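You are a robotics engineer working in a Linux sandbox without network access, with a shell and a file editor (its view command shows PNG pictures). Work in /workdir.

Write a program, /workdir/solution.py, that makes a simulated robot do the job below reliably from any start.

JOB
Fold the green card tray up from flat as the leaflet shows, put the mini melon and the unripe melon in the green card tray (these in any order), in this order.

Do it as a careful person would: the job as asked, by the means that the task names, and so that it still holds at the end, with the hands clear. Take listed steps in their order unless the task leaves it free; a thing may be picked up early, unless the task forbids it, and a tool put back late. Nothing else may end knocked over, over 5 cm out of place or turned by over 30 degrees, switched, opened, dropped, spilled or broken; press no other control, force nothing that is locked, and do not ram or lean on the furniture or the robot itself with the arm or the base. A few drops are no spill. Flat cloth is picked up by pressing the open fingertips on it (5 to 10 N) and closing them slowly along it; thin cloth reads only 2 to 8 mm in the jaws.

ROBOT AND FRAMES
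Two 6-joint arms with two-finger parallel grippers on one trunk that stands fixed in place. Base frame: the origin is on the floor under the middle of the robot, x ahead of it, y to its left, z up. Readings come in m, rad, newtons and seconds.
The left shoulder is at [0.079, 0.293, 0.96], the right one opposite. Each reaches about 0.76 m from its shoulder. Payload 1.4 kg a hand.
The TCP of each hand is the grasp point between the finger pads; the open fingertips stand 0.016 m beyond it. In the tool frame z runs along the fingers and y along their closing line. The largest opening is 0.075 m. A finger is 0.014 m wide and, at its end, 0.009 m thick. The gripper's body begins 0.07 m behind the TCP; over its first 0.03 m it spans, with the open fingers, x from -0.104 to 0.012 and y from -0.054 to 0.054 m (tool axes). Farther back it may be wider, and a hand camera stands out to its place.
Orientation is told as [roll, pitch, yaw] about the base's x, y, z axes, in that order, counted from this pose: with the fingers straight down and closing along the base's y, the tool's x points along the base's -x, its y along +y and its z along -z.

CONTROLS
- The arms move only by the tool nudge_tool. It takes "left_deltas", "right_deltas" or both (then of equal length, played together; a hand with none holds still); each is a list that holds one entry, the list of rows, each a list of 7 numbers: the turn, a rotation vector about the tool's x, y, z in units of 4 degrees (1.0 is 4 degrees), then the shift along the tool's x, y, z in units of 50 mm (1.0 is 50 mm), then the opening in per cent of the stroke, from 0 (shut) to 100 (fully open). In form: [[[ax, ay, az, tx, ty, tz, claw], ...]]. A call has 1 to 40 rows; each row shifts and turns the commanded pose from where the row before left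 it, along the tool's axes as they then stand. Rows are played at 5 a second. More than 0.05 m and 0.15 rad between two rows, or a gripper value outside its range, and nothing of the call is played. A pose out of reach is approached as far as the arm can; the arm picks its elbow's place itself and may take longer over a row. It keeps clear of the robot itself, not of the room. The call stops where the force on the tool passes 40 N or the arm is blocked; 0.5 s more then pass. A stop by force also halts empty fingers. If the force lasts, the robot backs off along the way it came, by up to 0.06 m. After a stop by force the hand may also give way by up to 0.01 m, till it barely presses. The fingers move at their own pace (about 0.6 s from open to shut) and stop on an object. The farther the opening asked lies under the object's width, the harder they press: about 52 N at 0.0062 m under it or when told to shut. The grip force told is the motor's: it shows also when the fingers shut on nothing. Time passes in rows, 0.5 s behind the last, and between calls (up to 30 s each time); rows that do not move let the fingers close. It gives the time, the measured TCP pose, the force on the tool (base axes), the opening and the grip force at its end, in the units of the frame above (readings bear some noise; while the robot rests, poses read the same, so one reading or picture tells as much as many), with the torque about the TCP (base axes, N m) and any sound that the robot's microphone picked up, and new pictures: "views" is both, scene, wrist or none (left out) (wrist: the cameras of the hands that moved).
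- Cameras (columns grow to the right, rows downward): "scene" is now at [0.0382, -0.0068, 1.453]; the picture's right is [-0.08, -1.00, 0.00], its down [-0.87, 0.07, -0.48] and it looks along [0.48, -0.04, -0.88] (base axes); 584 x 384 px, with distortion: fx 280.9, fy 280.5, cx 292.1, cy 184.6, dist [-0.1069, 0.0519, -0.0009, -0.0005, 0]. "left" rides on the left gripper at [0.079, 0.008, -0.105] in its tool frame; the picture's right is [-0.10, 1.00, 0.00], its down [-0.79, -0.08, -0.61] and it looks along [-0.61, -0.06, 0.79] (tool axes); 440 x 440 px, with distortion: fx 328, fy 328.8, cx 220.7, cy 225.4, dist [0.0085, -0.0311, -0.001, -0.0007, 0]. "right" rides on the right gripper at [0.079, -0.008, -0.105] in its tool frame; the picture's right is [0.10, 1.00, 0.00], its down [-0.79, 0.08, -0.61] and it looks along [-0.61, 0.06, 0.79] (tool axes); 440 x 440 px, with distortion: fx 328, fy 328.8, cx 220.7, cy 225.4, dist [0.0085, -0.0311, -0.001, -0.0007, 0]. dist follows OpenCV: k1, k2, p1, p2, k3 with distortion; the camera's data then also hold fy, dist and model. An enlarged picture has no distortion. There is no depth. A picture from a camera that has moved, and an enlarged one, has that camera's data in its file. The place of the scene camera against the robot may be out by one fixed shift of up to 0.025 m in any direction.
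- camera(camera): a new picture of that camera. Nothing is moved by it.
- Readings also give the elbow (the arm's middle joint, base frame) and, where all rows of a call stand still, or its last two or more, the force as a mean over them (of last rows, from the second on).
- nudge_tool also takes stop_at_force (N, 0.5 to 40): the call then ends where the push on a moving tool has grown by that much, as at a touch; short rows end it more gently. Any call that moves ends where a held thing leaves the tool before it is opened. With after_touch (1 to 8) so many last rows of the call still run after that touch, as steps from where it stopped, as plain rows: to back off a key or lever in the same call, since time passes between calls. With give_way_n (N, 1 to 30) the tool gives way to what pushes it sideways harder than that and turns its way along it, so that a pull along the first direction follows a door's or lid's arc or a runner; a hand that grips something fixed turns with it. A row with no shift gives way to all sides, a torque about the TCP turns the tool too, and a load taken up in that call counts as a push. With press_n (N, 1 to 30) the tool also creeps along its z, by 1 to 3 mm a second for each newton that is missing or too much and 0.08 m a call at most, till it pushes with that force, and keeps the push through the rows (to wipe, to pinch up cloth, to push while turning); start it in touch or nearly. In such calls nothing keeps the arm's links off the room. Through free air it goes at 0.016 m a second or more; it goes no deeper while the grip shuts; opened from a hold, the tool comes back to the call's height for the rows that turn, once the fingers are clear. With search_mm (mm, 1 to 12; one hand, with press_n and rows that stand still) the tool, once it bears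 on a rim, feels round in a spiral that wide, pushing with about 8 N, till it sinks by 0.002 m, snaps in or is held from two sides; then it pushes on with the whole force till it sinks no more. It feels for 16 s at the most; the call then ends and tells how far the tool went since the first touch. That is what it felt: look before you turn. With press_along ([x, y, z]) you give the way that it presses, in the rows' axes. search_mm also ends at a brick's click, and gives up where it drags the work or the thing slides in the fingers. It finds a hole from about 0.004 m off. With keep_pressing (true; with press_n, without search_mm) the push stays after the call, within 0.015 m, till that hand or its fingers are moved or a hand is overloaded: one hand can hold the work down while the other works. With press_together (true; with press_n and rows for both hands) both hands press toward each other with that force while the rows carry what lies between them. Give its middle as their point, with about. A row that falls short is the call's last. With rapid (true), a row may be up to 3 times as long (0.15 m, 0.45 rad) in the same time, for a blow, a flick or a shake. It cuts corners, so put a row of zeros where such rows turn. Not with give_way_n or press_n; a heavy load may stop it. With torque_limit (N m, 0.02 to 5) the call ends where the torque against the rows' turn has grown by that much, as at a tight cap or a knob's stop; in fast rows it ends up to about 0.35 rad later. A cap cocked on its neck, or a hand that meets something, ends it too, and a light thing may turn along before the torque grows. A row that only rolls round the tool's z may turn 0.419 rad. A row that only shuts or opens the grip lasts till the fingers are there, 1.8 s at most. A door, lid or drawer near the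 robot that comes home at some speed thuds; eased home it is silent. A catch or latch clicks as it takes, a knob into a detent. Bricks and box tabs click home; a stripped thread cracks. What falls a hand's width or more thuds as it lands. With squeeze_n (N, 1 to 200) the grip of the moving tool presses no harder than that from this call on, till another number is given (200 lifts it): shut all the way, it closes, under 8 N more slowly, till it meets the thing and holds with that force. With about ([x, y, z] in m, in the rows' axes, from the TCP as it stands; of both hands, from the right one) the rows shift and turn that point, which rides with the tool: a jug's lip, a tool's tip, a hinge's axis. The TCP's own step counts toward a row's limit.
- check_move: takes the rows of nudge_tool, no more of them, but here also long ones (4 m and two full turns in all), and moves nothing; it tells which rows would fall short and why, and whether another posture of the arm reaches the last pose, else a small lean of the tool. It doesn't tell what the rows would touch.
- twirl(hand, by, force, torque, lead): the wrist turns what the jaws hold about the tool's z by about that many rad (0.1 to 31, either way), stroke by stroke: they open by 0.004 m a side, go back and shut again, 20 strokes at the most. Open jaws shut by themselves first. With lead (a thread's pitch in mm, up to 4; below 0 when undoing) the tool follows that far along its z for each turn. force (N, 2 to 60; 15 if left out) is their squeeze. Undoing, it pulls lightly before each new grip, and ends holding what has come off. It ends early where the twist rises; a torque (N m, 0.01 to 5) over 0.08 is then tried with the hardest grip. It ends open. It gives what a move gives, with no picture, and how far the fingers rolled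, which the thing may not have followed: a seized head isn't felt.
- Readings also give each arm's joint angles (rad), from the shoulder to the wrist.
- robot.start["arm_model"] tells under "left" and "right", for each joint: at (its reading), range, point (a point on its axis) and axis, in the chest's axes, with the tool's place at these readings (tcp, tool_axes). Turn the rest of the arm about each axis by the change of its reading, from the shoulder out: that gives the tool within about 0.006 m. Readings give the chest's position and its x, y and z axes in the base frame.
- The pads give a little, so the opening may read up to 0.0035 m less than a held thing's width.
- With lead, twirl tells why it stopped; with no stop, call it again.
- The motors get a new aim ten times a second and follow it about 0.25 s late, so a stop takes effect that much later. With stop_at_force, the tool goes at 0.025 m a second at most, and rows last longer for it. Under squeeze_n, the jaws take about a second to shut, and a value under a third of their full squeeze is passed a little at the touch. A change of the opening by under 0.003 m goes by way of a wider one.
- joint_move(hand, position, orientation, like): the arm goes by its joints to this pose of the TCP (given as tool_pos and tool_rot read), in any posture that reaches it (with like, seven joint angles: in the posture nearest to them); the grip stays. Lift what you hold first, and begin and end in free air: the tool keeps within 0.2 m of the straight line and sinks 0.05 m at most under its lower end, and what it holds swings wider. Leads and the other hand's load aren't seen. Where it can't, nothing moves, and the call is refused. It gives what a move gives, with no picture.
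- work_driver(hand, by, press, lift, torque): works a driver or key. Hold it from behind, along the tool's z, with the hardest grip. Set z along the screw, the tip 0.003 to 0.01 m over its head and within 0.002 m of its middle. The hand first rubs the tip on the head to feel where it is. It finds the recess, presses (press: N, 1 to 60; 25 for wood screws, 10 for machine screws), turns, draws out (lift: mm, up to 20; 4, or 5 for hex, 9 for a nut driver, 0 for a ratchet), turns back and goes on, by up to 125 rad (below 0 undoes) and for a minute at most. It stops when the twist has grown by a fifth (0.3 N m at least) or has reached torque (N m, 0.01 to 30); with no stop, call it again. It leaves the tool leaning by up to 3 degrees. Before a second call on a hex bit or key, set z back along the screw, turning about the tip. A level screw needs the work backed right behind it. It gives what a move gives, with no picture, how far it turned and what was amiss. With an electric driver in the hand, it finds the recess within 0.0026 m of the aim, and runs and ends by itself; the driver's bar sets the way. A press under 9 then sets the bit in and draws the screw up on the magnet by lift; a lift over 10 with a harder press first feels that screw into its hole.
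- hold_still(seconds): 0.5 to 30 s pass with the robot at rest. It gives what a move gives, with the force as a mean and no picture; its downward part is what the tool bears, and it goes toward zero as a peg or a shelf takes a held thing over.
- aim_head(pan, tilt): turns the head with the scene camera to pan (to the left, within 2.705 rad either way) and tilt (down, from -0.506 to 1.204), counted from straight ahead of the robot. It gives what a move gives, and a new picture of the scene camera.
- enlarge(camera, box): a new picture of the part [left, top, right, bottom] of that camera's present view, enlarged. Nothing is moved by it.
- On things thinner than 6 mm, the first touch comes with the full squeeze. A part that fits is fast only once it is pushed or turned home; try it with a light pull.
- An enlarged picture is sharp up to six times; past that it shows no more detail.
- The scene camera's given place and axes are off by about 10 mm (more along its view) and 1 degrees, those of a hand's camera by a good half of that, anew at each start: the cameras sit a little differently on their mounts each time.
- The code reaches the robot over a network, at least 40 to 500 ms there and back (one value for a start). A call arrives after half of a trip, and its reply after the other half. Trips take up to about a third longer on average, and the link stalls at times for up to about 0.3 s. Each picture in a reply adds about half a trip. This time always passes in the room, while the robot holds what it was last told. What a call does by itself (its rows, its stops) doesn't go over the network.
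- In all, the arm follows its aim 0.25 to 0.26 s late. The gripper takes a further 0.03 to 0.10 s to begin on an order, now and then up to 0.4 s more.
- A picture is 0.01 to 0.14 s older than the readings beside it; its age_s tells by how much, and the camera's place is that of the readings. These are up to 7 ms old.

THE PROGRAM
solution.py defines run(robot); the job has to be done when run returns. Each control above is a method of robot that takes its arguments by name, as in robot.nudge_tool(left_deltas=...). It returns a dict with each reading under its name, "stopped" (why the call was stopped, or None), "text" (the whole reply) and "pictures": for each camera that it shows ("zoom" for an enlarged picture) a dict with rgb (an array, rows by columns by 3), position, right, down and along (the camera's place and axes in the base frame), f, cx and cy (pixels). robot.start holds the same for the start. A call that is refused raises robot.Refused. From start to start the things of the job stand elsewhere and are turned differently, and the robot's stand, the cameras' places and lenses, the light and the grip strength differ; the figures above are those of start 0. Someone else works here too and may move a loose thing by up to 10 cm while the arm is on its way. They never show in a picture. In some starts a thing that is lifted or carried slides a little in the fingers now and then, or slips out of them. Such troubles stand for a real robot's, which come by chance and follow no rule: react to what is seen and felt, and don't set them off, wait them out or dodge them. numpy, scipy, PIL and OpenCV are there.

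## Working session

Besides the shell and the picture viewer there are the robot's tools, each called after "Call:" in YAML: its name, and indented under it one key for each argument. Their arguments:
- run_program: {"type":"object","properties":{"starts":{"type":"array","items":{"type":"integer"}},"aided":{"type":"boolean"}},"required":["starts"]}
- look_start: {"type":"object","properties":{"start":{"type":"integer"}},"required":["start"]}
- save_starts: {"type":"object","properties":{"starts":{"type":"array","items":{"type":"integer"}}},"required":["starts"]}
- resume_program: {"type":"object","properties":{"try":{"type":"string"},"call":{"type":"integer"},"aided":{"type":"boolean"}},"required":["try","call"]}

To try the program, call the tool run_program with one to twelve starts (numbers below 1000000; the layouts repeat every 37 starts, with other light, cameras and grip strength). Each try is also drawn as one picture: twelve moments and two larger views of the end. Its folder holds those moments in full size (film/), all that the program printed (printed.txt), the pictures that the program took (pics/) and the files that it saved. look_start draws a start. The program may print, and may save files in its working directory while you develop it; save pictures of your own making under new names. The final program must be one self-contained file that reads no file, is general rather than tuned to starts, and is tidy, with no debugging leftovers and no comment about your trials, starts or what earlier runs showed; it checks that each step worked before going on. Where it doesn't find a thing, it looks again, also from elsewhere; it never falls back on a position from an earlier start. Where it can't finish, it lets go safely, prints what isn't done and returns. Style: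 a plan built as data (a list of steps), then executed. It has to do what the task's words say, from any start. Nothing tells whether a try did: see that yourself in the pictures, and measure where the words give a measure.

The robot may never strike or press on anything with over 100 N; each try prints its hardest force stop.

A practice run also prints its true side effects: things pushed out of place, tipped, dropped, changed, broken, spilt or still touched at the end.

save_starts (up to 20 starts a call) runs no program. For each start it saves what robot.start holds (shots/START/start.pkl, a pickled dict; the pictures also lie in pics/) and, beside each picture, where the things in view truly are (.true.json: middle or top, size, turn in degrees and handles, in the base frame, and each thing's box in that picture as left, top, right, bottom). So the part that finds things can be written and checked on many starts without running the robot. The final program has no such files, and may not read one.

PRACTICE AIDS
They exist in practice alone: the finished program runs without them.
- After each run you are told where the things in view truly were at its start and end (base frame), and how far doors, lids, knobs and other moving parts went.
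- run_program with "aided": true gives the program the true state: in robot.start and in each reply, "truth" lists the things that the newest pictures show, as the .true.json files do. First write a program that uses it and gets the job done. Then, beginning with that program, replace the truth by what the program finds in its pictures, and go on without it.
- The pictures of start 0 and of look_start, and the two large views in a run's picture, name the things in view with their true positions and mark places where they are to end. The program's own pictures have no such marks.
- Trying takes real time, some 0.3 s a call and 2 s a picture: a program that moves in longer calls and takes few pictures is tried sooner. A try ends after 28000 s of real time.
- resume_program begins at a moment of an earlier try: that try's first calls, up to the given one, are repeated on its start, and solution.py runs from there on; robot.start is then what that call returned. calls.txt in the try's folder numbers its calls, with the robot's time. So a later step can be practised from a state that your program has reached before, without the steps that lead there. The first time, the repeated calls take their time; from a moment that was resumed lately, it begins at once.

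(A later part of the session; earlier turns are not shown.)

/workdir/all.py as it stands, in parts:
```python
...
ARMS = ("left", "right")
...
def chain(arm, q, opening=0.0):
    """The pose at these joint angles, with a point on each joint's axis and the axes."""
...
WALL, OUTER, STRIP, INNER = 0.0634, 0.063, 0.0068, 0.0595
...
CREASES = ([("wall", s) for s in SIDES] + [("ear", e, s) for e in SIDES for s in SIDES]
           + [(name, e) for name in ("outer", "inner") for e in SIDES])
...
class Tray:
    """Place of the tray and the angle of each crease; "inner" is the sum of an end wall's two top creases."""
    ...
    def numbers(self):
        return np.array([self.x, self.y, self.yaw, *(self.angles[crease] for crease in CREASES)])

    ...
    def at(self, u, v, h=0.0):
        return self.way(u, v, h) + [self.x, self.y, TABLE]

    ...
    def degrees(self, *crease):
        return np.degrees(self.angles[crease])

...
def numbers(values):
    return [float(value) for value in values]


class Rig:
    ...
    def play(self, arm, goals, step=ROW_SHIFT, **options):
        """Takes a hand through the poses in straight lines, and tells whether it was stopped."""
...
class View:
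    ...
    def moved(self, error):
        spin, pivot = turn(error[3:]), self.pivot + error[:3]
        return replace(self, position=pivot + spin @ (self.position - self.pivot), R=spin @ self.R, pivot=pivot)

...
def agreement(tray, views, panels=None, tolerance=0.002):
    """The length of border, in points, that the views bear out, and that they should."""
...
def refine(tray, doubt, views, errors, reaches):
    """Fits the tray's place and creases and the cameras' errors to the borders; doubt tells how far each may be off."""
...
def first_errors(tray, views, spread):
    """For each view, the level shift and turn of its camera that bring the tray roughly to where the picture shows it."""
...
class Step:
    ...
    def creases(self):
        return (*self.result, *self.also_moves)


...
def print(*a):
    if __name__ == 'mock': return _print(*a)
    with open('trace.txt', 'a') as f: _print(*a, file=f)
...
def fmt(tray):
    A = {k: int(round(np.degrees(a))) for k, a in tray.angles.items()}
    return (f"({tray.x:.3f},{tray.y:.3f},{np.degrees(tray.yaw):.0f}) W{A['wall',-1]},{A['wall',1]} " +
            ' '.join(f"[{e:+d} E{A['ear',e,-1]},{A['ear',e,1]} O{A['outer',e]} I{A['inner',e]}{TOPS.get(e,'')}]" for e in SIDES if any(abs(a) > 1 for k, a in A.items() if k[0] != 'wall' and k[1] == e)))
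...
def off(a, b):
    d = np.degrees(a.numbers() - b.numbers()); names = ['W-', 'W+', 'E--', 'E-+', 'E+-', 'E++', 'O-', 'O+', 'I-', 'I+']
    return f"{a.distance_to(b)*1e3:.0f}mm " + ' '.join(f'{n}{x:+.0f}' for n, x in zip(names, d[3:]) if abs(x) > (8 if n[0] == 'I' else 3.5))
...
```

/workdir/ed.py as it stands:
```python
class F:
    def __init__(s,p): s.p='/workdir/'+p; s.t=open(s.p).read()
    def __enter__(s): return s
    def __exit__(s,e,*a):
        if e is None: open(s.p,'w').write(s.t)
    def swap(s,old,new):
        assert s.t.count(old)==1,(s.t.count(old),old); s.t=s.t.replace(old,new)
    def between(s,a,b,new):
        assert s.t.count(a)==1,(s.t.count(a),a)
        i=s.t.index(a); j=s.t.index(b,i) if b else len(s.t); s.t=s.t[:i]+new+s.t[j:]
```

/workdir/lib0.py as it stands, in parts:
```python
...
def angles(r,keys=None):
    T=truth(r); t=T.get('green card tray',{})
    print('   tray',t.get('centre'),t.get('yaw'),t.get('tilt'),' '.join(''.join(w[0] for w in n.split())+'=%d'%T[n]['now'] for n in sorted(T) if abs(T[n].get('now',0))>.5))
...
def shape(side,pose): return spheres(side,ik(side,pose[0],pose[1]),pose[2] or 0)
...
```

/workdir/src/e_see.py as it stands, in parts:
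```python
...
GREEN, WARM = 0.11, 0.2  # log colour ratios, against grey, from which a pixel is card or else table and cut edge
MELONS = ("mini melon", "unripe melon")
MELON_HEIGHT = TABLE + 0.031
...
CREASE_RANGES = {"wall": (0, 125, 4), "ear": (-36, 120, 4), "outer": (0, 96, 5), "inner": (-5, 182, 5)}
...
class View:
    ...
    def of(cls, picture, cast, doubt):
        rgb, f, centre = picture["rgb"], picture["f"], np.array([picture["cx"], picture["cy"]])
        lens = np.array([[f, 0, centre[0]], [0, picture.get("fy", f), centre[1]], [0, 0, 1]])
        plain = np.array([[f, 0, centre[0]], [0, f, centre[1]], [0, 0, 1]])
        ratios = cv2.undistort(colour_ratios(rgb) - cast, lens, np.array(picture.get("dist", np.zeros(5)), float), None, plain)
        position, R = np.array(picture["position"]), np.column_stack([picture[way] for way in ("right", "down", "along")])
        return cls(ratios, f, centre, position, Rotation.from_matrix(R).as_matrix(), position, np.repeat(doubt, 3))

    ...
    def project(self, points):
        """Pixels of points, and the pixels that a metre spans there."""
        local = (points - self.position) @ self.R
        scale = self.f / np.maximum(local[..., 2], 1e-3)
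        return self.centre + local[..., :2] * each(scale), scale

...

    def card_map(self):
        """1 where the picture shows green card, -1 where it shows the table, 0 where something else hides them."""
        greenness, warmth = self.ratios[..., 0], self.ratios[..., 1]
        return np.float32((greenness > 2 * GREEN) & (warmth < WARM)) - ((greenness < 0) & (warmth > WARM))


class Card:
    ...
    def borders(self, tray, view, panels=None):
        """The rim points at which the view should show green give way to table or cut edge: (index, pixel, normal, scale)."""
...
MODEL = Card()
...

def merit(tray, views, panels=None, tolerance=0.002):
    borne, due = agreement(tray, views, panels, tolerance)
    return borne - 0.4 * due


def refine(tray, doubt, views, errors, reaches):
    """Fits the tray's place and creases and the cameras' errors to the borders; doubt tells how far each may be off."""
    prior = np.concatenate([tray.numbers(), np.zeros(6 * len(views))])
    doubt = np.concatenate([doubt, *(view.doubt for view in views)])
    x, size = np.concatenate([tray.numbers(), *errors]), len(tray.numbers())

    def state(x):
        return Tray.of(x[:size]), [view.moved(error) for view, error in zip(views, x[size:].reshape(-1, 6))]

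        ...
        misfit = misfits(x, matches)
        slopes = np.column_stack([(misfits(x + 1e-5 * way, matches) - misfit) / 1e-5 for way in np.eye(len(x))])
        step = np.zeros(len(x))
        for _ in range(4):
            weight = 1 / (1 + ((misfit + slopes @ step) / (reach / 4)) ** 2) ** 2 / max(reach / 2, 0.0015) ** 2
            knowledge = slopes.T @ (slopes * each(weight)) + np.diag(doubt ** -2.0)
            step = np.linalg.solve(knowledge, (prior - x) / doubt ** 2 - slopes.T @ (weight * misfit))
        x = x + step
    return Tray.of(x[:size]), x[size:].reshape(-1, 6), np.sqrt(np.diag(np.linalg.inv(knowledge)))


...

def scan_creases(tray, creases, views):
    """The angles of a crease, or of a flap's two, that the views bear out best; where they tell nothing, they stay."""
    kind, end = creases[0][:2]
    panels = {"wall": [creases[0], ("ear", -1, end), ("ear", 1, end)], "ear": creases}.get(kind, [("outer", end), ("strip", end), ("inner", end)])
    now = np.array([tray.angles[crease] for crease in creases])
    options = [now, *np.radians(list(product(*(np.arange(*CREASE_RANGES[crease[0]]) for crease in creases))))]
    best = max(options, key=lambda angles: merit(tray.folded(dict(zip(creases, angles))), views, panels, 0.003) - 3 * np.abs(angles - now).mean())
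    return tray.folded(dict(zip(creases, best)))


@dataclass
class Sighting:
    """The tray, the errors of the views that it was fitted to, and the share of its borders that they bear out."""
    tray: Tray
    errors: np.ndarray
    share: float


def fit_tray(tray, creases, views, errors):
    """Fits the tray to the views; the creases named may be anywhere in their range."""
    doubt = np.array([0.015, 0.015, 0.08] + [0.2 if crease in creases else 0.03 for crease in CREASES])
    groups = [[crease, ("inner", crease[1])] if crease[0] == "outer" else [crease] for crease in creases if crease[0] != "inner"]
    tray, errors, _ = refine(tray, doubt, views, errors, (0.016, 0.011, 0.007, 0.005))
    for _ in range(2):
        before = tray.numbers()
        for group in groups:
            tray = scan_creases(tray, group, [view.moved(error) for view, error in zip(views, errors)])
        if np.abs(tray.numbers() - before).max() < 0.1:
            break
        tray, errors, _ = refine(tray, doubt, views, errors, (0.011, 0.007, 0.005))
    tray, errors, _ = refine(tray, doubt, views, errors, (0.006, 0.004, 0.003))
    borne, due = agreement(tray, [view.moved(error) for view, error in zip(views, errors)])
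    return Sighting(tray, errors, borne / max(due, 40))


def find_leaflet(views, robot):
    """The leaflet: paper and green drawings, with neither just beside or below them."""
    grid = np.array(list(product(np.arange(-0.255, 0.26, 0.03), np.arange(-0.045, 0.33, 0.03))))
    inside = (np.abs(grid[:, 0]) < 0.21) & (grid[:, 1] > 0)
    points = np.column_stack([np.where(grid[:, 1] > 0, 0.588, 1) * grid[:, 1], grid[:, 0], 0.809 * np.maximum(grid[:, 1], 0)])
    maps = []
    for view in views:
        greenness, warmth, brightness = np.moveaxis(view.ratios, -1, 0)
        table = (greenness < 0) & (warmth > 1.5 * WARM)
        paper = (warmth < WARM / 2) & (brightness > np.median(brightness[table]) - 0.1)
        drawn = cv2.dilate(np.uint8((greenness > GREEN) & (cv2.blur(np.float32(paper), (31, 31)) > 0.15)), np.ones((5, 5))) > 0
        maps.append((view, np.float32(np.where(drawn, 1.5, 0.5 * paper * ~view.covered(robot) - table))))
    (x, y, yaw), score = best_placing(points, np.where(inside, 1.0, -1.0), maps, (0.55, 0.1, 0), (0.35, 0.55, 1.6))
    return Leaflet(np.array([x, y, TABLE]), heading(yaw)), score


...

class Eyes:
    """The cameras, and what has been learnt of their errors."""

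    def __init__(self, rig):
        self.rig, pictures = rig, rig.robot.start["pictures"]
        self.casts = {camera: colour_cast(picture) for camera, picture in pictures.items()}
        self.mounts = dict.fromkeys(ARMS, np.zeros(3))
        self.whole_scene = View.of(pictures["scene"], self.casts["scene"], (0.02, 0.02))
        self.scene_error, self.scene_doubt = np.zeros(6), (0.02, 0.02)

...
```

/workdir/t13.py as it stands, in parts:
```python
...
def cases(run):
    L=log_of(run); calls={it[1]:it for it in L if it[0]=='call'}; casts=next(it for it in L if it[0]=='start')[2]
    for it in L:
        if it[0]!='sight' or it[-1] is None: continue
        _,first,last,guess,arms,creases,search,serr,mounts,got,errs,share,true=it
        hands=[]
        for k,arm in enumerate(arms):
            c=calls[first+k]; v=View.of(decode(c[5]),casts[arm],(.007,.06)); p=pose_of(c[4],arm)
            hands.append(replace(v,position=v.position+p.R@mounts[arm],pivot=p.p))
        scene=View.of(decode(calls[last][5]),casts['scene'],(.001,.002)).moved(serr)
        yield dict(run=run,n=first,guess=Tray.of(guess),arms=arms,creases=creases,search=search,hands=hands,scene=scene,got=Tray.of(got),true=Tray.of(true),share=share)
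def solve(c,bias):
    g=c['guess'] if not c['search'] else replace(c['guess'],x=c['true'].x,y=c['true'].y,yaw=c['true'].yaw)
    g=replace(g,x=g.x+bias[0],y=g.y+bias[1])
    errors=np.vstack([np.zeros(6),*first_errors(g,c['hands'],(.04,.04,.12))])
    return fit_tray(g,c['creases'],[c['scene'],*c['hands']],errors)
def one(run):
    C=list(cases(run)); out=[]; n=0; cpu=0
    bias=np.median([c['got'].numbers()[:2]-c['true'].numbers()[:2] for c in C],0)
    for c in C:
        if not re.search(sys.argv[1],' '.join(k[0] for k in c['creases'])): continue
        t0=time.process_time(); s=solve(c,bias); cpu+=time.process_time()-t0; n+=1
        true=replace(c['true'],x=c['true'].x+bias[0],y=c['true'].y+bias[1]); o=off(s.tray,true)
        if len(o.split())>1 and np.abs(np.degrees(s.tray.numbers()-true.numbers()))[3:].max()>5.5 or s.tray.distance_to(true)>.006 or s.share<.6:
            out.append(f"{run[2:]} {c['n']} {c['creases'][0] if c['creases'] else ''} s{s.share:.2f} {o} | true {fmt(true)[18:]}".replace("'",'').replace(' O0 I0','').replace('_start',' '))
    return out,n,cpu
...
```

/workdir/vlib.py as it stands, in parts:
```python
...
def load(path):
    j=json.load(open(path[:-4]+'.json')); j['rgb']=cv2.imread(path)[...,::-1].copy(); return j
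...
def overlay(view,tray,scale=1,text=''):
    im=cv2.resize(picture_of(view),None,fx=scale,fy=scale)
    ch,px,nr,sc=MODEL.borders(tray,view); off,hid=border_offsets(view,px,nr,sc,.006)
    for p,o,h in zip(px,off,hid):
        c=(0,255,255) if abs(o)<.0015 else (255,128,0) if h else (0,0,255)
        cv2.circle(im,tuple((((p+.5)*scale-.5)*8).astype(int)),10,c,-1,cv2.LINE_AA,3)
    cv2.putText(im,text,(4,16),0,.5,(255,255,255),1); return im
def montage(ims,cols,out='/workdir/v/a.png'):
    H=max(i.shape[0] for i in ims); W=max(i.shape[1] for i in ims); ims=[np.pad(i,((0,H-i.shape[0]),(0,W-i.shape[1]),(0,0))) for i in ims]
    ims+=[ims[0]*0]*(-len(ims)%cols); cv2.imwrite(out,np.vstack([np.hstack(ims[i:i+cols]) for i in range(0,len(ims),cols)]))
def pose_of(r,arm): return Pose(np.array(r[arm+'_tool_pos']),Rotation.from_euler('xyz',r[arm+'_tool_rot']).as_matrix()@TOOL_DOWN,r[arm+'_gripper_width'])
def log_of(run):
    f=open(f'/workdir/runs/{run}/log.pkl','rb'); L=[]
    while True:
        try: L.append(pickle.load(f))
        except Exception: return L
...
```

View /workdir/v/a.png

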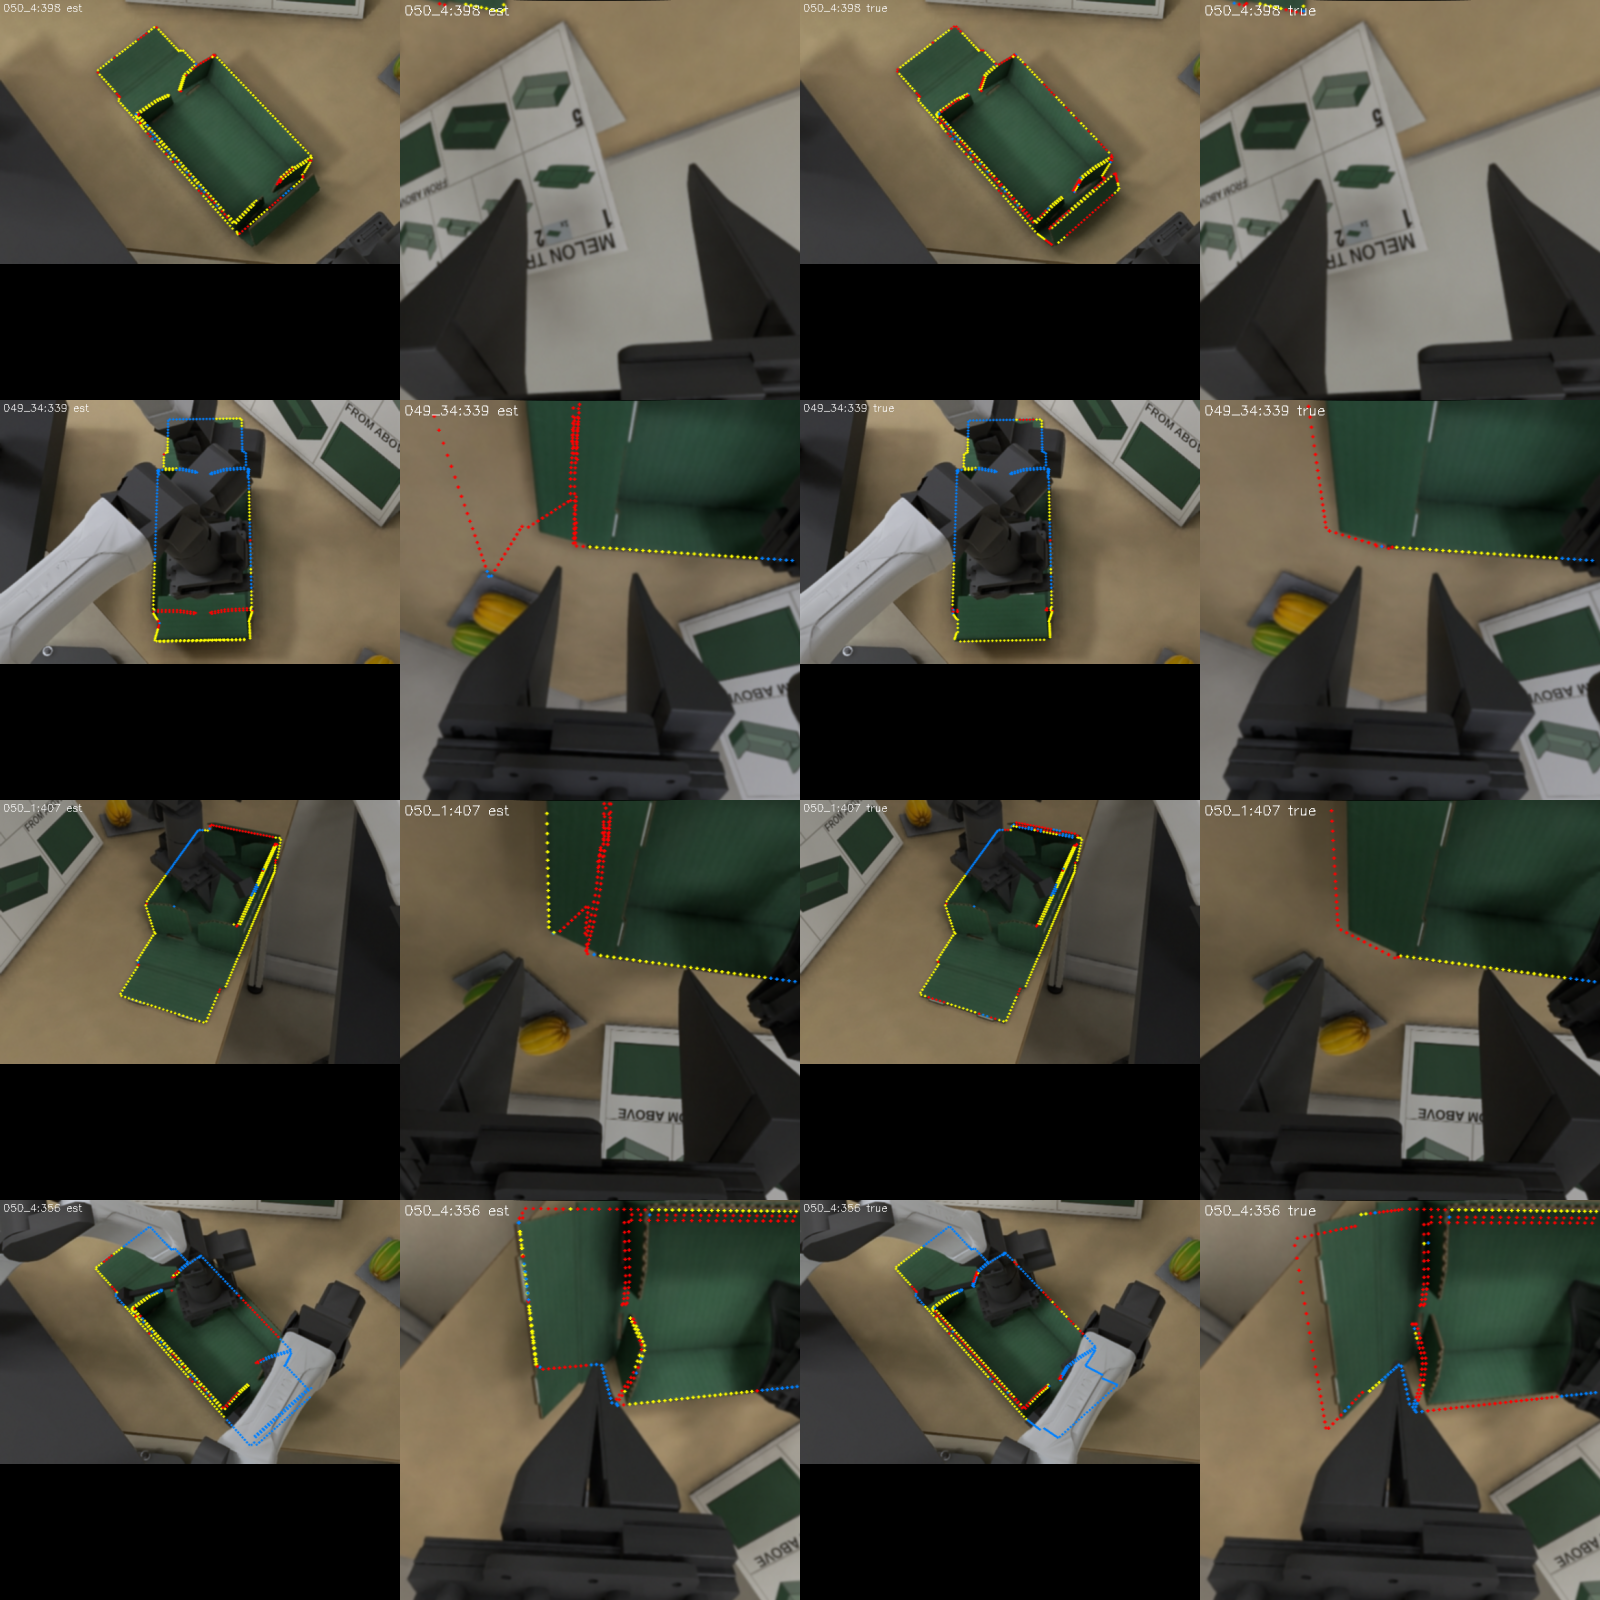

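```bash
cd /workdir && cat > t15.py <<'E'
import sys; A=sys.argv[1:]; sys.argv=sys.argv[:1]
from t13 import *
def errs(run):
    C=list(cases(run)); L=log_of(run); calls={it[1]:it for it in L if it[0]=='call'}; out=[]
    for c in C:
        if len(c['arms'])>1: continue
        arm=c['arms'][0]; T=c['true']; v=c['hands']
        e=first_errors(T,v,(.04,.04,.12)); _,e,sig=refine(T,np.r_[1e-5,1e-5,1e-5,np.full(10,.005)],v,e,(.016,.011,.007,.005,.003))
        b,d=agreement(T,[v[0].moved(e[0])]); r=calls[c['n']][4]
        out.append(dict(run=run,n=c['n'],arm=arm,e=e[0],sig=sig[13:],share=b/max(d,1),due=d,pose=(pose_of(r,arm).p,pose_of(r,arm).R),q=np.delete(r[arm+'_joint angles'],2),after=bool(c['creases'])))
    return out
if __name__=='__main__':
    from multiprocessing import Pool
    runs=sorted(p.split('/')[-2] for pat in ['049','05'] for p in glob.glob(f'/workdir/runs/{pat}*/log.pkl'))
    D=sum(Pool(2).map(errs,runs),[]); pickle.dump(D,open('/workdir/errs.pkl','wb'))
    for d in D:
        if d['run']=='050_start2': print(d['n'],d['arm'][0],'S' if d['after'] else 'a',(d['e'][:3]*1e3).round(),np.degrees(d['e'][3:]).round(1),'sig',(d['sig'][:3]*1e3).round(),np.degrees(d['sig'][3:]).round(1),f"{d['share']:.2f} {d['due']:.0f}",d['q'].round(1))
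E
python3 t15.py | sed -E 's/\. +/ /g; s/ +/ /g; s/\[ /[/g'
```

```text
25 l a [-1 0 -4.] [3 1.6 -2.7] sig [5 4 2.] [0.8 1 0.6] 0.93 73 [0.4 0.7 1.2 1.3 1.6 1.2]
34 l a [1 2 -7.] [3.6 1.6 -2.1] sig [5 4 2.] [0.7 1 0.6] 0.94 89 [0.5 0.6 1.3 1.3 1.6 1.3]
39 r a [-6 4 5.] [3.2 -1.1 -1.3] sig [3 2 1.] [0.5 0.6 0.3] 0.92 117 [1.1 1 0.7 1.3 1.7 -1 ]
47 l a [-1 5 -1.] [0.1 2.2 -2.8] sig [4 3 6.] [0.6 1.2 0.1] 0.91 96 [0.3 0.7 1.2 1.2 1.6 -0.7]
60 l S [3 6 1.] [0.2 3.1 -3.7] sig [3 4 6.] [0.9 0.6 0.3] 0.95 68 [0.3 0.8 1.1 1.2 1.6 -0.7]
67 l a [-2 5 3.] [2.3 1.3 -2.9] sig [2 3 2.] [0.8 0.5 0.4] 0.90 105 [0.4 0.9 0.8 1.4 1.3 0.5]
76 r a [-2 9 7.] [1.9 -2.8 -2 ] sig [2 3 4.] [0.9 0.8 0.3] 0.88 84 [0.7 0.4 1.6 1.2 1.6 1.7]
87 r S [-2 5 3.] [2.6 -3.7 -2.2] sig [2 4 4.] [0.8 0.6 0.2] 0.93 93 [0.6 0.4 1.6 1.2 1.6 1.6]
90 r a [-5 2 3.] [1.8 -4 -2.4] sig [1 3 4.] [0.6 0.6 0.3] 0.91 101 [0.4 0.2 2 0.8 1.4 1.4]
103 r S [-4 2 10.] [1.9 -2.6 -2 ] sig [1 2 2.] [0.6 0.4 0.2] 0.96 148 [0.4 0.4 1.7 0.8 1.3 1.4]
110 r a [-9 10 7.] [2.2 -2.6 -1.8] sig [1 2 1.] [0.3 0.3 0.2] 0.96 161 [0.7 0.8 1.1 1.1 1.6 0.7]
119 l a [-1 -1 0.] [0.9 1 -3.2] sig [5 6 6.] [1.3 1.9 0.3] 0.94 69 [0.1 1 0.7 1.4 1.3 0.6]
137 l S [-1 4 1.] [0.2 1.2 -3.5] sig [2 4 4.] [1.3 0.9 0.3] 0.97 64 [0.2 0.8 1.2 1.1 1.3 0.7]
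144 l a [6 8 1.] [2.2 1.5 -3.7] sig [2 1 1.] [0.3 0.6 0.2] 0.87 116 [0.7 0.7 1.2 1.3 1.5 -0.3]
153 l a [7 5 2.] [1.8 1.6 -3.3] sig [1 2 2.] [0.5 0.6 0.2] 0.85 100 [0.7 0.4 1.5 1.2 1.5 -0.8]
158 r a [-8 7 5.] [1.6 -2.9 -2.2] sig [1 2 1.] [0.3 0.4 0.1] 0.93 152 [0.8 1 0.7 1.3 1.4 -0.7]
166 l a [-3 -1 6.] [-1.5 0.7 -3.4] sig [1 2 1.] [0.6 0.4 0.2] 0.92 156 [-0.3 0.1 2.1 1.1 1.3 1 ]
175 l S [-4 -1 4.] [-1.4 0.8 -3.6] sig [2 1 1.] [0.4 0.5 0.2] 0.93 153 [-0.2 0.3 1.9 1.1 1.2 1.1]
181 r a [-6 6 9.] [2.2 -2.9 -1.6] sig [1 1 1.] [0.4 0.5 0.2] 0.96 144 [0.6 0.5 1.5 0.9 1.5 1.7]
189 l a [-4 0 4.] [-1 2.7 -3.4] sig [1 1 2.] [0.5 0.4 0.3] 0.93 136 [-0 0.7 1.1 1.3 1.6 1.6]
199 l S [-7 -1 4.] [-0.7 2.5 -2.9] sig [1 1 2.] [0.4 0.5 0.2] 0.90 148 [0 0.4 1.6 1.1 1.6 1.6]
202 l a [-5 -2 1.] [-1.5 2.5 -2.9] sig [2 2 2.] [0.5 0.6 0.3] 0.85 149 [-0.2 0.4 1.7 1.1 1.4 1.5]
211 l S [-7 -2 4.] [-1.4 1.7 -2.9] sig [2 1 1.] [0.3 0.5 0.2] 0.94 145 [-0.1 0.2 1.8 1.1 1.4 1.6]
217 l a [1 8 2.] [1 0.8 -2.6] sig [1 1 1.] [0.2 0.5 0.1] 0.90 169 [0.4 0.4 1.7 1 1.4 -0.5]
225 r a [-1 1 6.] [1.7 -3.2 -1 ] sig [1 3 1.] [0.6 0.4 0.3] 0.91 146 [0.5 0.2 2 0.9 1.3 1.6]
234 r S [-1 2 7.] [1.7 -3 -1.2] sig [2 1 1.] [0.4 0.5 0.2] 0.92 157 [0.5 0.4 1.7 1 1.3 1.6]
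240 l a [5 3 2.] [1.8 1.1 -3 ] sig [1 1 1.] [0.4 0.5 0.2] 0.86 115 [0.7 0.4 1.6 1.2 1.5 -0.7]
249 l a [5 4 -1.] [1.5 1.1 -3.2] sig [2 3 4.] [1 0.7 0.2] 0.88 90 [0.7 0.3 1.7 1.2 1.5 -0.9]
253 l a [1 7 2.] [0.6 0.6 -3.4] sig [1 1 1.] [0.2 0.6 0.2] 0.88 146 [0.4 0.4 1.6 1.1 1.4 -0.7]
261 r a [1 2 -3.] [0.7 -1.6 -1.4] sig [2 3 3.] [1.4 0.7 0.4] 0.95 77 [0.3 0.9 0.9 1.2 1.3 1.4]
270 r S [-2 1 8.] [1.9 -2.6 -1.9] sig [2 1 1.] [0.4 0.7 0.3] 0.93 145 [0.4 0.6 1.4 1 1.3 1.5]
273 r a [0 2 5.] [1.2 -2 -1.9] sig [3 2 2.] [0.7 1 0.3] 0.95 104 [0.4 0.6 1.4 1.1 1.3 1.4]
282 r S [-1 1 5.] [1.4 -2.4 -2.2] sig [3 1 1.] [0.4 0.9 0.2] 0.91 164 [0.4 0.6 1.4 1 1.3 1.5]
285 r a [1 5 -1.] [0.4 -0.7 -2.8] sig [4 1 4.] [0.6 1.6 0.6] 0.98 66 [0.6 1 0.9 1 1.5 0.6]
293 r S [-1 0 -0.] [1.1 0.2 -2.7] sig [5 5 7.] [2.2 2.8 1 ] 0.81 25 [0.6 1 0.6 1.2 1.5 0.6]
297 r a [-0 8 0.] [1.2 -3 -2.2] sig [3 3 2.] [1 1 0.5] 0.85 97 [0.4 0.5 1.4 1.2 1.7 0.5]
309 r S [2 7 -1.] [1.5 -2.9 -2.3] sig [3 3 2.] [1.1 1 0.5] 0.82 98 [0.4 0.5 1.4 1.3 1.7 0.5]
313 r a [-0 2 4.] [1 -2.5 -2.5] sig [4 4 3.] [1.3 1.3 0.4] 0.93 61 [0.2 0.3 1.8 1 1.4 1.3]
325 r S [-3 4 6.] [1.2 -3.1 -2.5] sig [2 1 1.] [0.4 0.6 0.2] 0.91 161 [0.5 0.4 1.6 1 1.4 1.6]
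331 l a [3 3 2.] [-0.3 1.5 -3.7] sig [2 1 1.] [0.3 0.9 0.1] 0.90 144 [0.3 0.3 1.7 1 1.4 -1.3]
338 r a [5 4 1.] [2.5 0.8 -0.9] sig [2 2 4.] [1 0.6 0.3] 0.55 172 [0.5 0.6 1.3 1.2 1.6 0.5]
354 r S [-4 8 2.] [1.4 -3 -2.2] sig [1 1 1.] [0.4 0.4 0.2] 0.97 151 [0.7 0.8 0.9 1.4 1.6 0.7]
359 r a [-7 6 5.] [1.7 -1.7 -2 ] sig [1 1 1.] [0.3 0.4 0.2] 0.82 138 [0.9 1.1 0.5 1.3 1.5 -1.1]
367 l a [-2 -3 0.] [-0.8 2.3 -3 ] sig [3 3 2.] [0.9 1 0.5] 0.83 97 [-0.2 0.4 1.7 1 1.6 -0.2]
379 l S [-2 -5 -1.] [-0.9 2.3 -3 ] sig [3 3 2.] [0.9 0.9 0.5] 0.85 87 [-0.2 0.4 1.6 1 1.6 -0.3]
384 r a [-5 5 4.] [1.7 -1.5 -2.1] sig [2 1 1.] [0.2 0.8 0.1] 0.88 125 [0.8 0.8 0.9 1.2 1.4 -0.7]
392 l a [-3 -5 -3.] [-0 1.6 -2.7] sig [4 2 2.] [0.7 1 0.6] 0.81 90 [-0.3 0.2 1.9 0.7 1.4 -0.3]
404 l S [-3 1 -0.] [1.3 1.9 -3.3] sig [3 1 2.] [0.5 0.9 0.3] 0.95 120 [-0 0.1 2 0.7 1.5 -0.1]
408 l a [-1 2 4.] [-1.8 1.7 -3.6] sig [2 1 2.] [0.8 0.7 0.4] 0.91 124 [-0.1 0.5 1.5 1.2 1.6 -0.2]
422 l S [-4 4 4.] [0.2 1.2 -2.7] sig [1 1 1.] [0.4 0.5 0.2] 0.98 124 [0.2 0.5 1.5 1.2 1.6 0.1]
439 r a [-2 0 5.] [2.2 0.6 -1.5] sig [5 7 1.] [0.8 2.2 0.3] 0.73 71 [0.8 0.8 1 1.2 1.4 -0.6]
452 r a [-7 2 5.] [2.4 -2.1 -2.5] sig [1 3 1.] [0.5 0.6 0.2] 0.97 89 [0.8 0.8 1 1.1 1.4 -0.6]
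485 r a [-4 1 7.] [1 3 -0.2] sig [2 6 3.] [1.7 1.1 1.1] 0.52 80 [1 0.9 0.8 0.9 1.6 0.1]
496 r a [-3 3 1.] [4.6 -0.4 -0.7] sig [2 6 1.] [1.4 0.9 1.1] 0.73 68 [1 0.9 0.8 0.9 1.6 0 ]
```

```bash
cd /workdir && cat > t16.py <<'E'
from vlib import *
D=pickle.load(open('errs.pkl','rb'))
def design(d,kind):
    pose,pts,dirs=chain(d['arm'],d['q']); R=pose.R
    joints=np.vstack([np.cross(dirs,pose.p-pts).T,dirs.T])
    cam=R@[.079,0,-.105]
    mount=np.vstack([np.cross(R.T,-cam).T,R]); shift=np.vstack([R,np.zeros((3,3))]); base=np.vstack([np.eye(3),np.zeros((3,3))])
    brot=np.vstack([np.cross(np.eye(3),pose.p-[.4,.1,.74]).T,np.eye(3)])
    if kind=='const': return np.eye(6),np.r_[[.007]*3,[.06]*3]
    if kind=='joints': return np.hstack([joints,base]),np.r_[[.01]*3,[.04]*3,[.007]*3]
    if kind=='full': return np.hstack([joints,mount,shift,base]),np.r_[[.01]*3,[.04]*3,[.01]*3,[.002]*3,[.007]*3]
    if kind=='full+': return np.hstack([joints,mount,shift,base,brot]),np.r_[[.01]*3,[.04]*3,[.01]*3,[.002]*3,[.007]*3,[.01]*3]
    if kind=='c+m': return np.hstack([np.eye(6),mount,shift]),np.r_[[.007]*3,[.04]*3,[.02]*3,[.003]*3]
for kind in('const','c+m','joints','full','full+'):
    res=[];early=[]
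    for key in {(d['run'],d['arm']) for d in D}:
        K=b=None;n=0
        for d in D:
            if (d['run'],d['arm'])!=key: continue
            J,s=design(d,kind)
            if K is None: K=np.diag(s**-2.); b=np.zeros(len(s))
            if d['share']<.8 or d['due']<60: continue
            r=d['e']-J@np.linalg.solve(K,b)
            if d['sig'][:3].max()<.0028: (res if n>=3 else early).append(r)
            W=1/(d['sig']**2+np.r_[[.002]*3,[.008]*3]**2); K+=J.T@(J*W[:,None]); b+=J.T@(W*d['e']); n+=1
    for nm,x in(('late',res),('early',early)):
        x=np.array(x)*np.r_[[1e3]*3,[57.3]*3]; print(kind,nm,len(x),'rms',np.sqrt((x**2).mean(0)).round(1),'p97',np.percentile(abs(x),97,0).round(1))
E
python3 t16.py
```

```text
const late 173 rms [2.8 2.8 2.5 1.  0.8 0.4] p97 [6.3 6.3 6.1 2.3 2.  0.9]
const early 18 rms [3.8 4.2 3.1 1.6 1.1 2.2] p97 [7.3 8.2 6.2 3.2 2.3 5.5]
c+m late 173 rms [2.4 2.4 2.5 0.8 0.7 0.4] p97 [5.9 6.2 5.9 2.2 1.6 0.9]
c+m early 18 rms [3.7 4.1 3.1 1.7 1.1 2.2] p97 [7.3 8.2 6.2 3.2 2.3 5.5]
joints late 173 rms [2.1 2.2 2.2 0.8 0.6 0.4] p97 [5.  5.5 5.2 1.5 1.5 0.9]
joints early 18 rms [3.9 4.3 3.2 1.6 1.2 2.2] p97 [7.3 8.2 6.2 3.2 2.4 5.5]
full late 173 rms [2.  2.2 2.2 0.7 0.7 0.4] p97 [5.  4.9 5.3 1.4 1.6 0.9]
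full early 18 rms [3.8 4.3 3.1 1.6 1.2 2.2] p97 [7.3 8.2 6.2 3.2 2.3 5.5]
full+ late 173 rms [2.  2.2 2.3 0.7 0.7 0.4] p97 [4.9 5.  5.6 1.5 1.6 0.9]
full+ early 18 rms [3.8 4.2 3.1 1.6 1.1 2.2] p97 [7.3 8.2 6.2 3.2 2.3 5.5]
```

```bash
cd /workdir && python3 - <<'E'
from ed import F
with F('src/e_see.py') as f:
    f.swap('''    def card_map(self):''','''    def outline(self, tray, names):
        """The part of the picture that these panels fill."""
        mask, panels = np.zeros(self.ratios.shape[:2], np.uint8), tray.panels()
        for hinge, rising, along, outline in map(panels.get, names):
            cv2.fillConvexPoly(mask, np.int32(self.project(hinge + outline @ [rising, along])[0].clip(-4000, 4000)), 1)
        return mask

    def card_map(self):''')
    f.between('def merit(','def refine(','')
    f.swap("    return Tray.of(x[:size]), x[size:].reshape(-1, 6), np.sqrt(np.diag(np.linalg.inv(knowledge)))","    return Tray.of(x[:size]), x[size:].reshape(-1, 6)")
    f.between('def scan_creases(','def find_leaflet(','''def scan_creases(tray, creases, views):
    """The angles of a crease, or of a flap's two, that the views bear out best by borders and by green area;
    where they tell nothing, the angles stay."""
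    kind, end = creases[0][:2]
    panels = {"wall": [creases[0], ("ear", -1, end), ("ear", 1, end)], "ear": creases}.get(kind, [("outer", end), ("strip", end), ("inner", end)])
    others = [name for name in MODEL.names if name not in panels]
    gains = [view.card_map() * (1 - view.outline(tray, others)) / np.float32(AREA_OF_A_POINT * view.project(tray.at(0, 0, WALL))[1] ** 2) for view in views]
    now = np.array([tray.angles[crease] for crease in creases])

    def merit(angles):
        folded = tray.folded(dict(zip(creases, angles)))
        borne, due = agreement(folded, views, panels, 0.003)
        area = sum(np.vdot(gain, view.outline(folded, panels)) for gain, view in zip(gains, views))
        return borne - 0.4 * due + area - 3 * np.abs(angles - now).mean()

    options = np.radians(list(product(*(np.arange(*CREASE_RANGES[crease[0]]) for crease in creases))))
    return tray.folded(dict(zip(creases, max([now, *options], key=merit))))


@dataclass
class Sighting:
    """The tray, the errors of the views that it was fitted to, and for each view the border that it bears out and should."""
    tray: Tray
    errors: np.ndarray
    borders: np.ndarray

    @property
    def share(self):
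        return self.borders[:, 0].sum() / max(self.borders[:, 1].sum(), 40)


def fit_tray(tray, creases, views, errors):
    """Fits the tray to the views; the creases named may be anywhere in their range."""
    doubt = np.array([0.015, 0.015, 0.08] + [0.2 if crease in creases else 0.03 for crease in CREASES])
    groups = [[crease, ("inner", crease[1])] if crease[0] == "outer" else [crease] for crease in creases if crease[0] != "inner"]
    fitted, errors = refine(tray, np.minimum(doubt, np.r_[doubt[:3], [0.03] * len(CREASES)]), views, errors, (0.016, 0.011, 0.007, 0.005))
    for _ in range(3):
        before = fitted.numbers()
        for group in groups:
            fitted = scan_creases(fitted, group, [view.moved(error) for view, error in zip(views, errors)])
        if np.abs(fitted.numbers() - before).max() < 0.1:
            break
        fitted, errors = refine(replace(tray, angles=fitted.angles), doubt, views, errors * 0, (0.016, 0.011, 0.007, 0.005))
    fitted, errors = refine(fitted, doubt, views, errors, (0.006, 0.004, 0.003))
    return Sighting(fitted, errors, np.array([agreement(fitted, [view.moved(error)]) for view, error in zip(views, errors)]))


''')
    f.swap('''MELONS = ("mini''','''AREA_OF_A_POINT = 8e-5  # so much green area counts like one point of border
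MELONS = ("mini''')
    f.swap('''class Eyes:
''','''class Play:
    """How far a hand truly is from its readings (shift and turn), learnt as if its joints and its base were each a little off."""
    scatter = np.repeat([0.003, 0.014], 3)

    def __init__(self, arm):
        self.arm, self.knowledge, self.evidence = arm, np.diag(np.repeat([0.01, 0.04, 0.007], 3) ** -2.0), np.zeros(9)

    def slopes(self, q):
        pose, points, directions = chain(self.arm, q)
        return np.hstack([np.hstack([np.cross(directions, pose.p - points), directions]).T, np.eye(6, 3)])

    def error(self, q):
        return self.slopes(q) @ np.linalg.solve(self.knowledge, self.evidence)

    def doubt(self, q):
        return np.hypot(self.scatter, np.sqrt(np.diag(self.slopes(q) @ np.linalg.solve(self.knowledge, self.slopes(q).T))))

    def learn(self, q, error):
        weighted = self.slopes(q).T / self.scatter ** 2
        self.knowledge, self.evidence = self.knowledge + weighted @ self.slopes(q), self.evidence + weighted @ error


class Eyes:
''')
E
sed -i 's/def solve(c,bias):/def solve_old(c,bias):/' t13.py
python3 - <<'E'
t=open('/workdir/t13.py').read()
t=t.replace("hands=[]\n","hands=[]; Q=[]\n").replace("            hands.append(","            Q.append(np.delete(c[4][arm+'_joint angles'],2)); hands.append(").replace("hands=hands,","hands=hands,Q=Q,")
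t=t.replace("def one(run):","""def solve(c,bias,play):
    g=c['guess'] if not c['search'] else replace(c['guess'],x=c['true'].x,y=c['true'].y,yaw=c['true'].yaw)
    g=replace(g,x=g.x+bias[0],y=g.y+bias[1])
    E=[play[a].error(q) for a,q in zip(c['arms'],c['Q'])]
    c['views']=V=[c['scene']]+[replace(v.moved(e),doubt=play[a].doubt(q)) for v,e,a,q in zip(c['hands'],E,c['arms'],c['Q'])]
    e0=np.zeros((len(V),6))
    for k,a in enumerate(c['arms']):
        if not play[a].evidence.any(): e0[k+1]=first_errors(g,[V[k+1]],(.04,.04,.12))[0]
    s=fit_tray(g,c['creases'],V,e0)
    for a,q,e,d,(b,due) in zip(c['arms'],c['Q'],E,s.errors[1:],s.borders[1:]):
        if b>.75*max(due,70): play[a].learn(q,e+d)
    return s
def one(run):""")
t=t.replace("out=[]; n=0; cpu=0","out=[]; n=0; cpu=0; play={a:Play(a) for a in ARMS}").replace("        if not re.search(sys.argv[1],' '.join(k[0] for k in c['creases'])): continue\n","").replace("s=solve(c,bias);","s=solve(c,bias,play);")
t=t.replace("s{s.share:.2f} {o}","s{s.share:.2f} {s.borders.round().astype(int).tolist()} {o}").replace("or s.share<.6:","or s.share<.65:")
open('/workdir/t13.py','w').write(t)
E
time python3 t13.py '.' | sed 's/, /,/g'
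```

```text
9 0 126 (wall,-1) s0.83 [[195,238],[0,0],[66,76]] 3mm E--+84 | true W40,19 
9 0 150 (wall,-1) s0.90 [[176,191],[0,0],[64,74]] 2mm E---12 | true W43,19 
9 0 174 (wall,-1) s0.90 [[173,190],[0,0],[64,74]] 1mm E---12 | true W45,19 
9 0 198 (wall,-1) s0.90 [[174,189],[0,0],[62,73]] 1mm E---12 | true W46,19 
9 11 381 (outer,1) s0.68 [[215,320],[0,0],[35,47]] 5mm E++-10 | true W88,87 [-1 E90,93] [+1 E89,98 O52 I106]
9 11 405 (outer,1) s0.89 [[283,313],[0,0],[39,48]] 5mm E+--14 | true W88,92 [-1 E90,93] [+1 E103,98 O52 I108]
9 16 136  s0.65 [[140,286],[178,207]] 3mm  | true W84,89 [-1 E-7,-23] [+1 E1,-23 O0 I2]
9 16 271 (wall,1) s0.62 [[107,202],[47,49]] 1mm  | true W85,90 [-1 E94,92] [+1 E95,98 O0 I1]
9 16 275  s0.62 [[135,238],[56,68]] 1mm  | true W85,90 [-1 E94,92] [+1 E95,98 O0 I1]
9 16 289 (outer,1) s0.64 [[136,239],[56,62]] 2mm  | true W85,90 [-1 E94,92] [+1 E95,98 O6 I0]
9 16 321 (outer,1) s0.65 [[93,139],[62,99]] 2mm E+-+5 E+++9 | true W86,90 [-1 E94,92] [+1 E90,90 O90 I179]
9 19 122 (wall,-1) s0.91 [[186,204],[79,88],[38,42]] 2mm W-+11 | true  W0,15 
9 3 244  s0.76 [[176,210],[53,91]] 1mm W--9 | true W89,72 [-1 E92,87 O0 I2] [+1 E96,-12]
9 3 337 (outer,1) s0.65 [[141,243],[65,74]] 2mm  | true W89,87 [-1 E92,87 O0 I2] [+1 E83,94 O6 I-2]
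9 3 366 (outer,1) s0.83 [[162,192],[96,118]] 8mm W--4 W++5 E+-+4 E+++8 | true W88,87 [-1 E91,87 O0 I2] [+1 E90,94 O50 I14]
9 3 384 (outer,1) s0.85 [[227,248],[36,63],[0,0]] 2mm E+++5 O+-35 I+-18 | true W87,87 [-1 E91,87 O1 I1] [+1 E90,90 O89 I111]
9 3 388  s0.80 [[112,147],[86,101]] 4mm O++37 | true W87,87 [-1 E91,87 O1 I1] [+1 E89,89 O52 I117]
9 3 408 (outer,1) s0.66 [[267,424],[56,61],[0,0]] 2mm I+-86 | true W88,87 [-1 E91,87 O1 I1] [+1 E89,89 O52 I111]
9 3 412  s0.76 [[150,242],[163,171]] 3mm E+--10 E++-5 | true W88,87 [-1 E91,87 O1 I1] [+1 E100,94 O52 I117]
9 3 419  s0.62 [[80,158],[50,51]] 3mm  | true W88,87 [-1 E91,87 O1 I1] [+1 E100,94 O52 I111]
9 3 432 (outer,1) s0.69 [[284,433],[56,61],[0,0]] 2mm I+-86 | true W89,87 [-1 E91,87 O1 I1] [+1 E100,94 O52 I111]
9 3 443  s0.64 [[89,169],[52,53]] 3mm  | true W89,87 [-1 E91,87 O1 I1] [+1 E100,94 O52 I111]
9 3 456 (outer,1) s0.71 [[296,434],[57,63],[0,0]] 2mm I+-85 | true W90,87 [-1 E91,87 O1 I1] [+1 E100,94 O52 I111]
9 34 218  s0.70 [[167,216],[36,73]] 3mm W--13 | true W85,75 [-1 E90,95] [+1 E92,-1]
9 34 317 (outer,1) s0.82 [[282,353],[83,91],[0,0]] 3mm O+-39 I+-60 | true W85,84 [-1 E90,94] [+1 E90,90 O89 I85]
9 34 321  s0.70 [[138,177],[127,203]] 1mm O++38 | true W85,84 [-1 E90,94] [+1 E88,88 O52 I85]
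9 5 91 (wall,-1) s0.90 [[93,102],[41,46]] 4mm E---11 E+--8 | true W33,16 
9 5 103 (wall,-1) s0.03 [[3,113],[4,113]] 88mm W-+68 E---4 E+--12 | true W35,16 
9 5 145 (wall,-1) s0.08 [[16,166],[0,12],[0,23]] 52mm W-+26 E---12 E+-+36 | true 4,18 [+1 E0,4]
9 5 171  s0.95 [[103,111],[60,61]] 6mm  | true 6,18 
9 6 94  s0.50 [[115,166],[2,70]] 1mm  | true W0,15 
9 6 145  s0.50 [[115,168],[3,67]] 2mm  | true W0,15 
0 0 247  s0.60 [[180,299],[39,68]] 1mm W--11 | true  W90,67 [-1 E93,100] [+1 E97,0]
0 0 435 (outer,1) s0.87 [[298,346],[77,86]] 1mm E+-+6 O+-5 I++8 | true  W90,78 [-1 E92,99] [+1 E90,86 O52 I105]
0 0 468 (outer,1) s0.89 [[378,428],[101,111]] 1mm O+-5 | true  W90,78 [-1 E92,99] [+1 E90,86 O52 I87]
0 1 295  s0.83 [[277,319],[39,62]] 4mm W--15 | true W92,68 [-1 E93,93] [+1 E96,0]
0 1 407 (outer,1) s0.84 [[229,284],[49,49]] 2mm E+-+6 E+++7 | true W91,76 [-1 E92,92] [+1 E90,88 O52 I101]
0 1 469 (outer,1) s0.92 [[205,223],[86,94]] 2mm E--+5 E-++8 E++-8 | true W91,76 [-1 E87,85] [+1 E90,94 O52 I82]
0 2 199 (ear,-1,1) s0.50 [[135,259],[68,149]] 8mm W++6 E-++4 | true W78,93 [-1 E92,3 O0 I2] [+1 E-11,-32]
0 2 249  s0.81 [[287,325],[46,84]] 4mm W--13 | true W88,83 [-1 E92,94 O0 I2] [+1 E97,-32]
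0 2 354 (outer,1) s0.87 [[182,192],[136,175]] 3mm E+-+8 | true W88,91 [-1 E92,94] [+1 E90,90 O90 I179]
0 2 439  s0.85 [[111,118],[53,76]] 1mm I++18 | true W88,91 [-1 E90,90 O90 I179] [+1 E90,90 O90 I162]
0 2 470  s0.94 [[222,235],[28,31],[6,8]] 5mm I+-18 | true W88,91 [-1 E90,90 O90 I179] [+1 E90,90 O90 I179]
0 4 152  s0.70 [[205,273],[98,162]] 2mm W++47 | true W89,66 [-1 E-21,0] [+1 E-18,0]
0 4 161  s0.51 [[122,222],[53,124]] 3mm W++47 | true W89,66 [-1 E-21,0] [+1 E-18,0]
45 of 555 cpu each 1.52
real	7m55.479s
user	14m19.855s
sys	0m6.752s
```

```bash
cd /workdir && cat > t14.py <<'E'
import sys; A=sys.argv[1:]; sys.argv=sys.argv[:1]
from t13 import *
ims=[]
for a in A:
    run,n=a.split(':'); run=run.replace('_','_start'); C=list(cases(run)); play={a:Play(a) for a in ARMS}
    bias=np.median([c['got'].numbers()[:2]-c['true'].numbers()[:2] for c in C],0)
    for c in C:
        if c['n']==int(n): s=solve(c,bias,play); break
        solve({**c,'creases':(),'guess':c['true']},bias,play)
    true=replace(c['true'],x=c['true'].x+bias[0],y=c['true'].y+bias[1]); print(a,fmt(c['guess']),'|',fmt(s.tray),'|',fmt(true),(s.errors*1e3).round())
    for t,nm,V in((s.tray,'est',[v.moved(e) for v,e in zip(c['views'],s.errors)]),(true,'true',c['views'])):
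        for v in V[:2]:
            im=overlay(v,t,1,f'{a} {nm}'); ims.append(cv2.resize(im,None,fx=400/max(im.shape),fy=400/max(im.shape),interpolation=cv2.INTER_AREA))
montage(ims,4)
E
python3 t14.py 049_5:103 049_3:408 049_6:94 050_2:199
```

```text
049_5:103 (0.315,0.114,-31) W86,16 [-1 E-12,0 O0 I0] [+1 E-12,0 O0 I0] | (0.322,0.115,-31) W102,16 [-1 E-8,0 O0 I0] [+1 E-12,0 O0 I0] | (0.329,0.164,-12) W35,16  [[-0. -0. -0. -0.  0. -0.]
 [ 0.  0.  0. -0.  0.  0.]]
049_3:408 (0.376,0.198,-86) W87,87 [-1 E91,87 O1 I1] [+1 E89,89 O90 I180] | (0.379,0.199,-85) W88,89 [-1 E92,86 O1 I2] [+1 E89,89 O52 I25] | (0.379,0.198,-86) W88,87 [-1 E91,87 O1 I1] [+1 E89,89 O52 I111] [[  0.   0.   0.   1.  -0.   0.]
 [ -0.  -1.  -1.  -1.  -5. -12.]
 [  0.   0.   0.   0.   0.   0.]]
049_6:94 (0.440,0.159,-83) W0,15  | (0.442,0.162,-82) W0,15  | (0.442,0.162,-83) W0,15  [[-0. -0. -0. -0.  0.  0.]
 [ 2.  0.  1.  3. -3. -7.]]
050_2:199 (0.397,0.106,-90) W78,92 [-1 E93,87 O0 I0] [+1 E-11,-32 O0 I0] | (0.391,0.104,-83) W76,101 [-1 E91,8 O3 I1] [+1 E-11,-32 O0 I0] | (0.385,0.107,-81) W78,93 [-1 E92,3 O0 I2] [+1 E-11,-32 O0 I0] [[ 0.  0.  0.  1. -1. -0.]
 [-2. -2. -0. -1.  5. -4.]]
```

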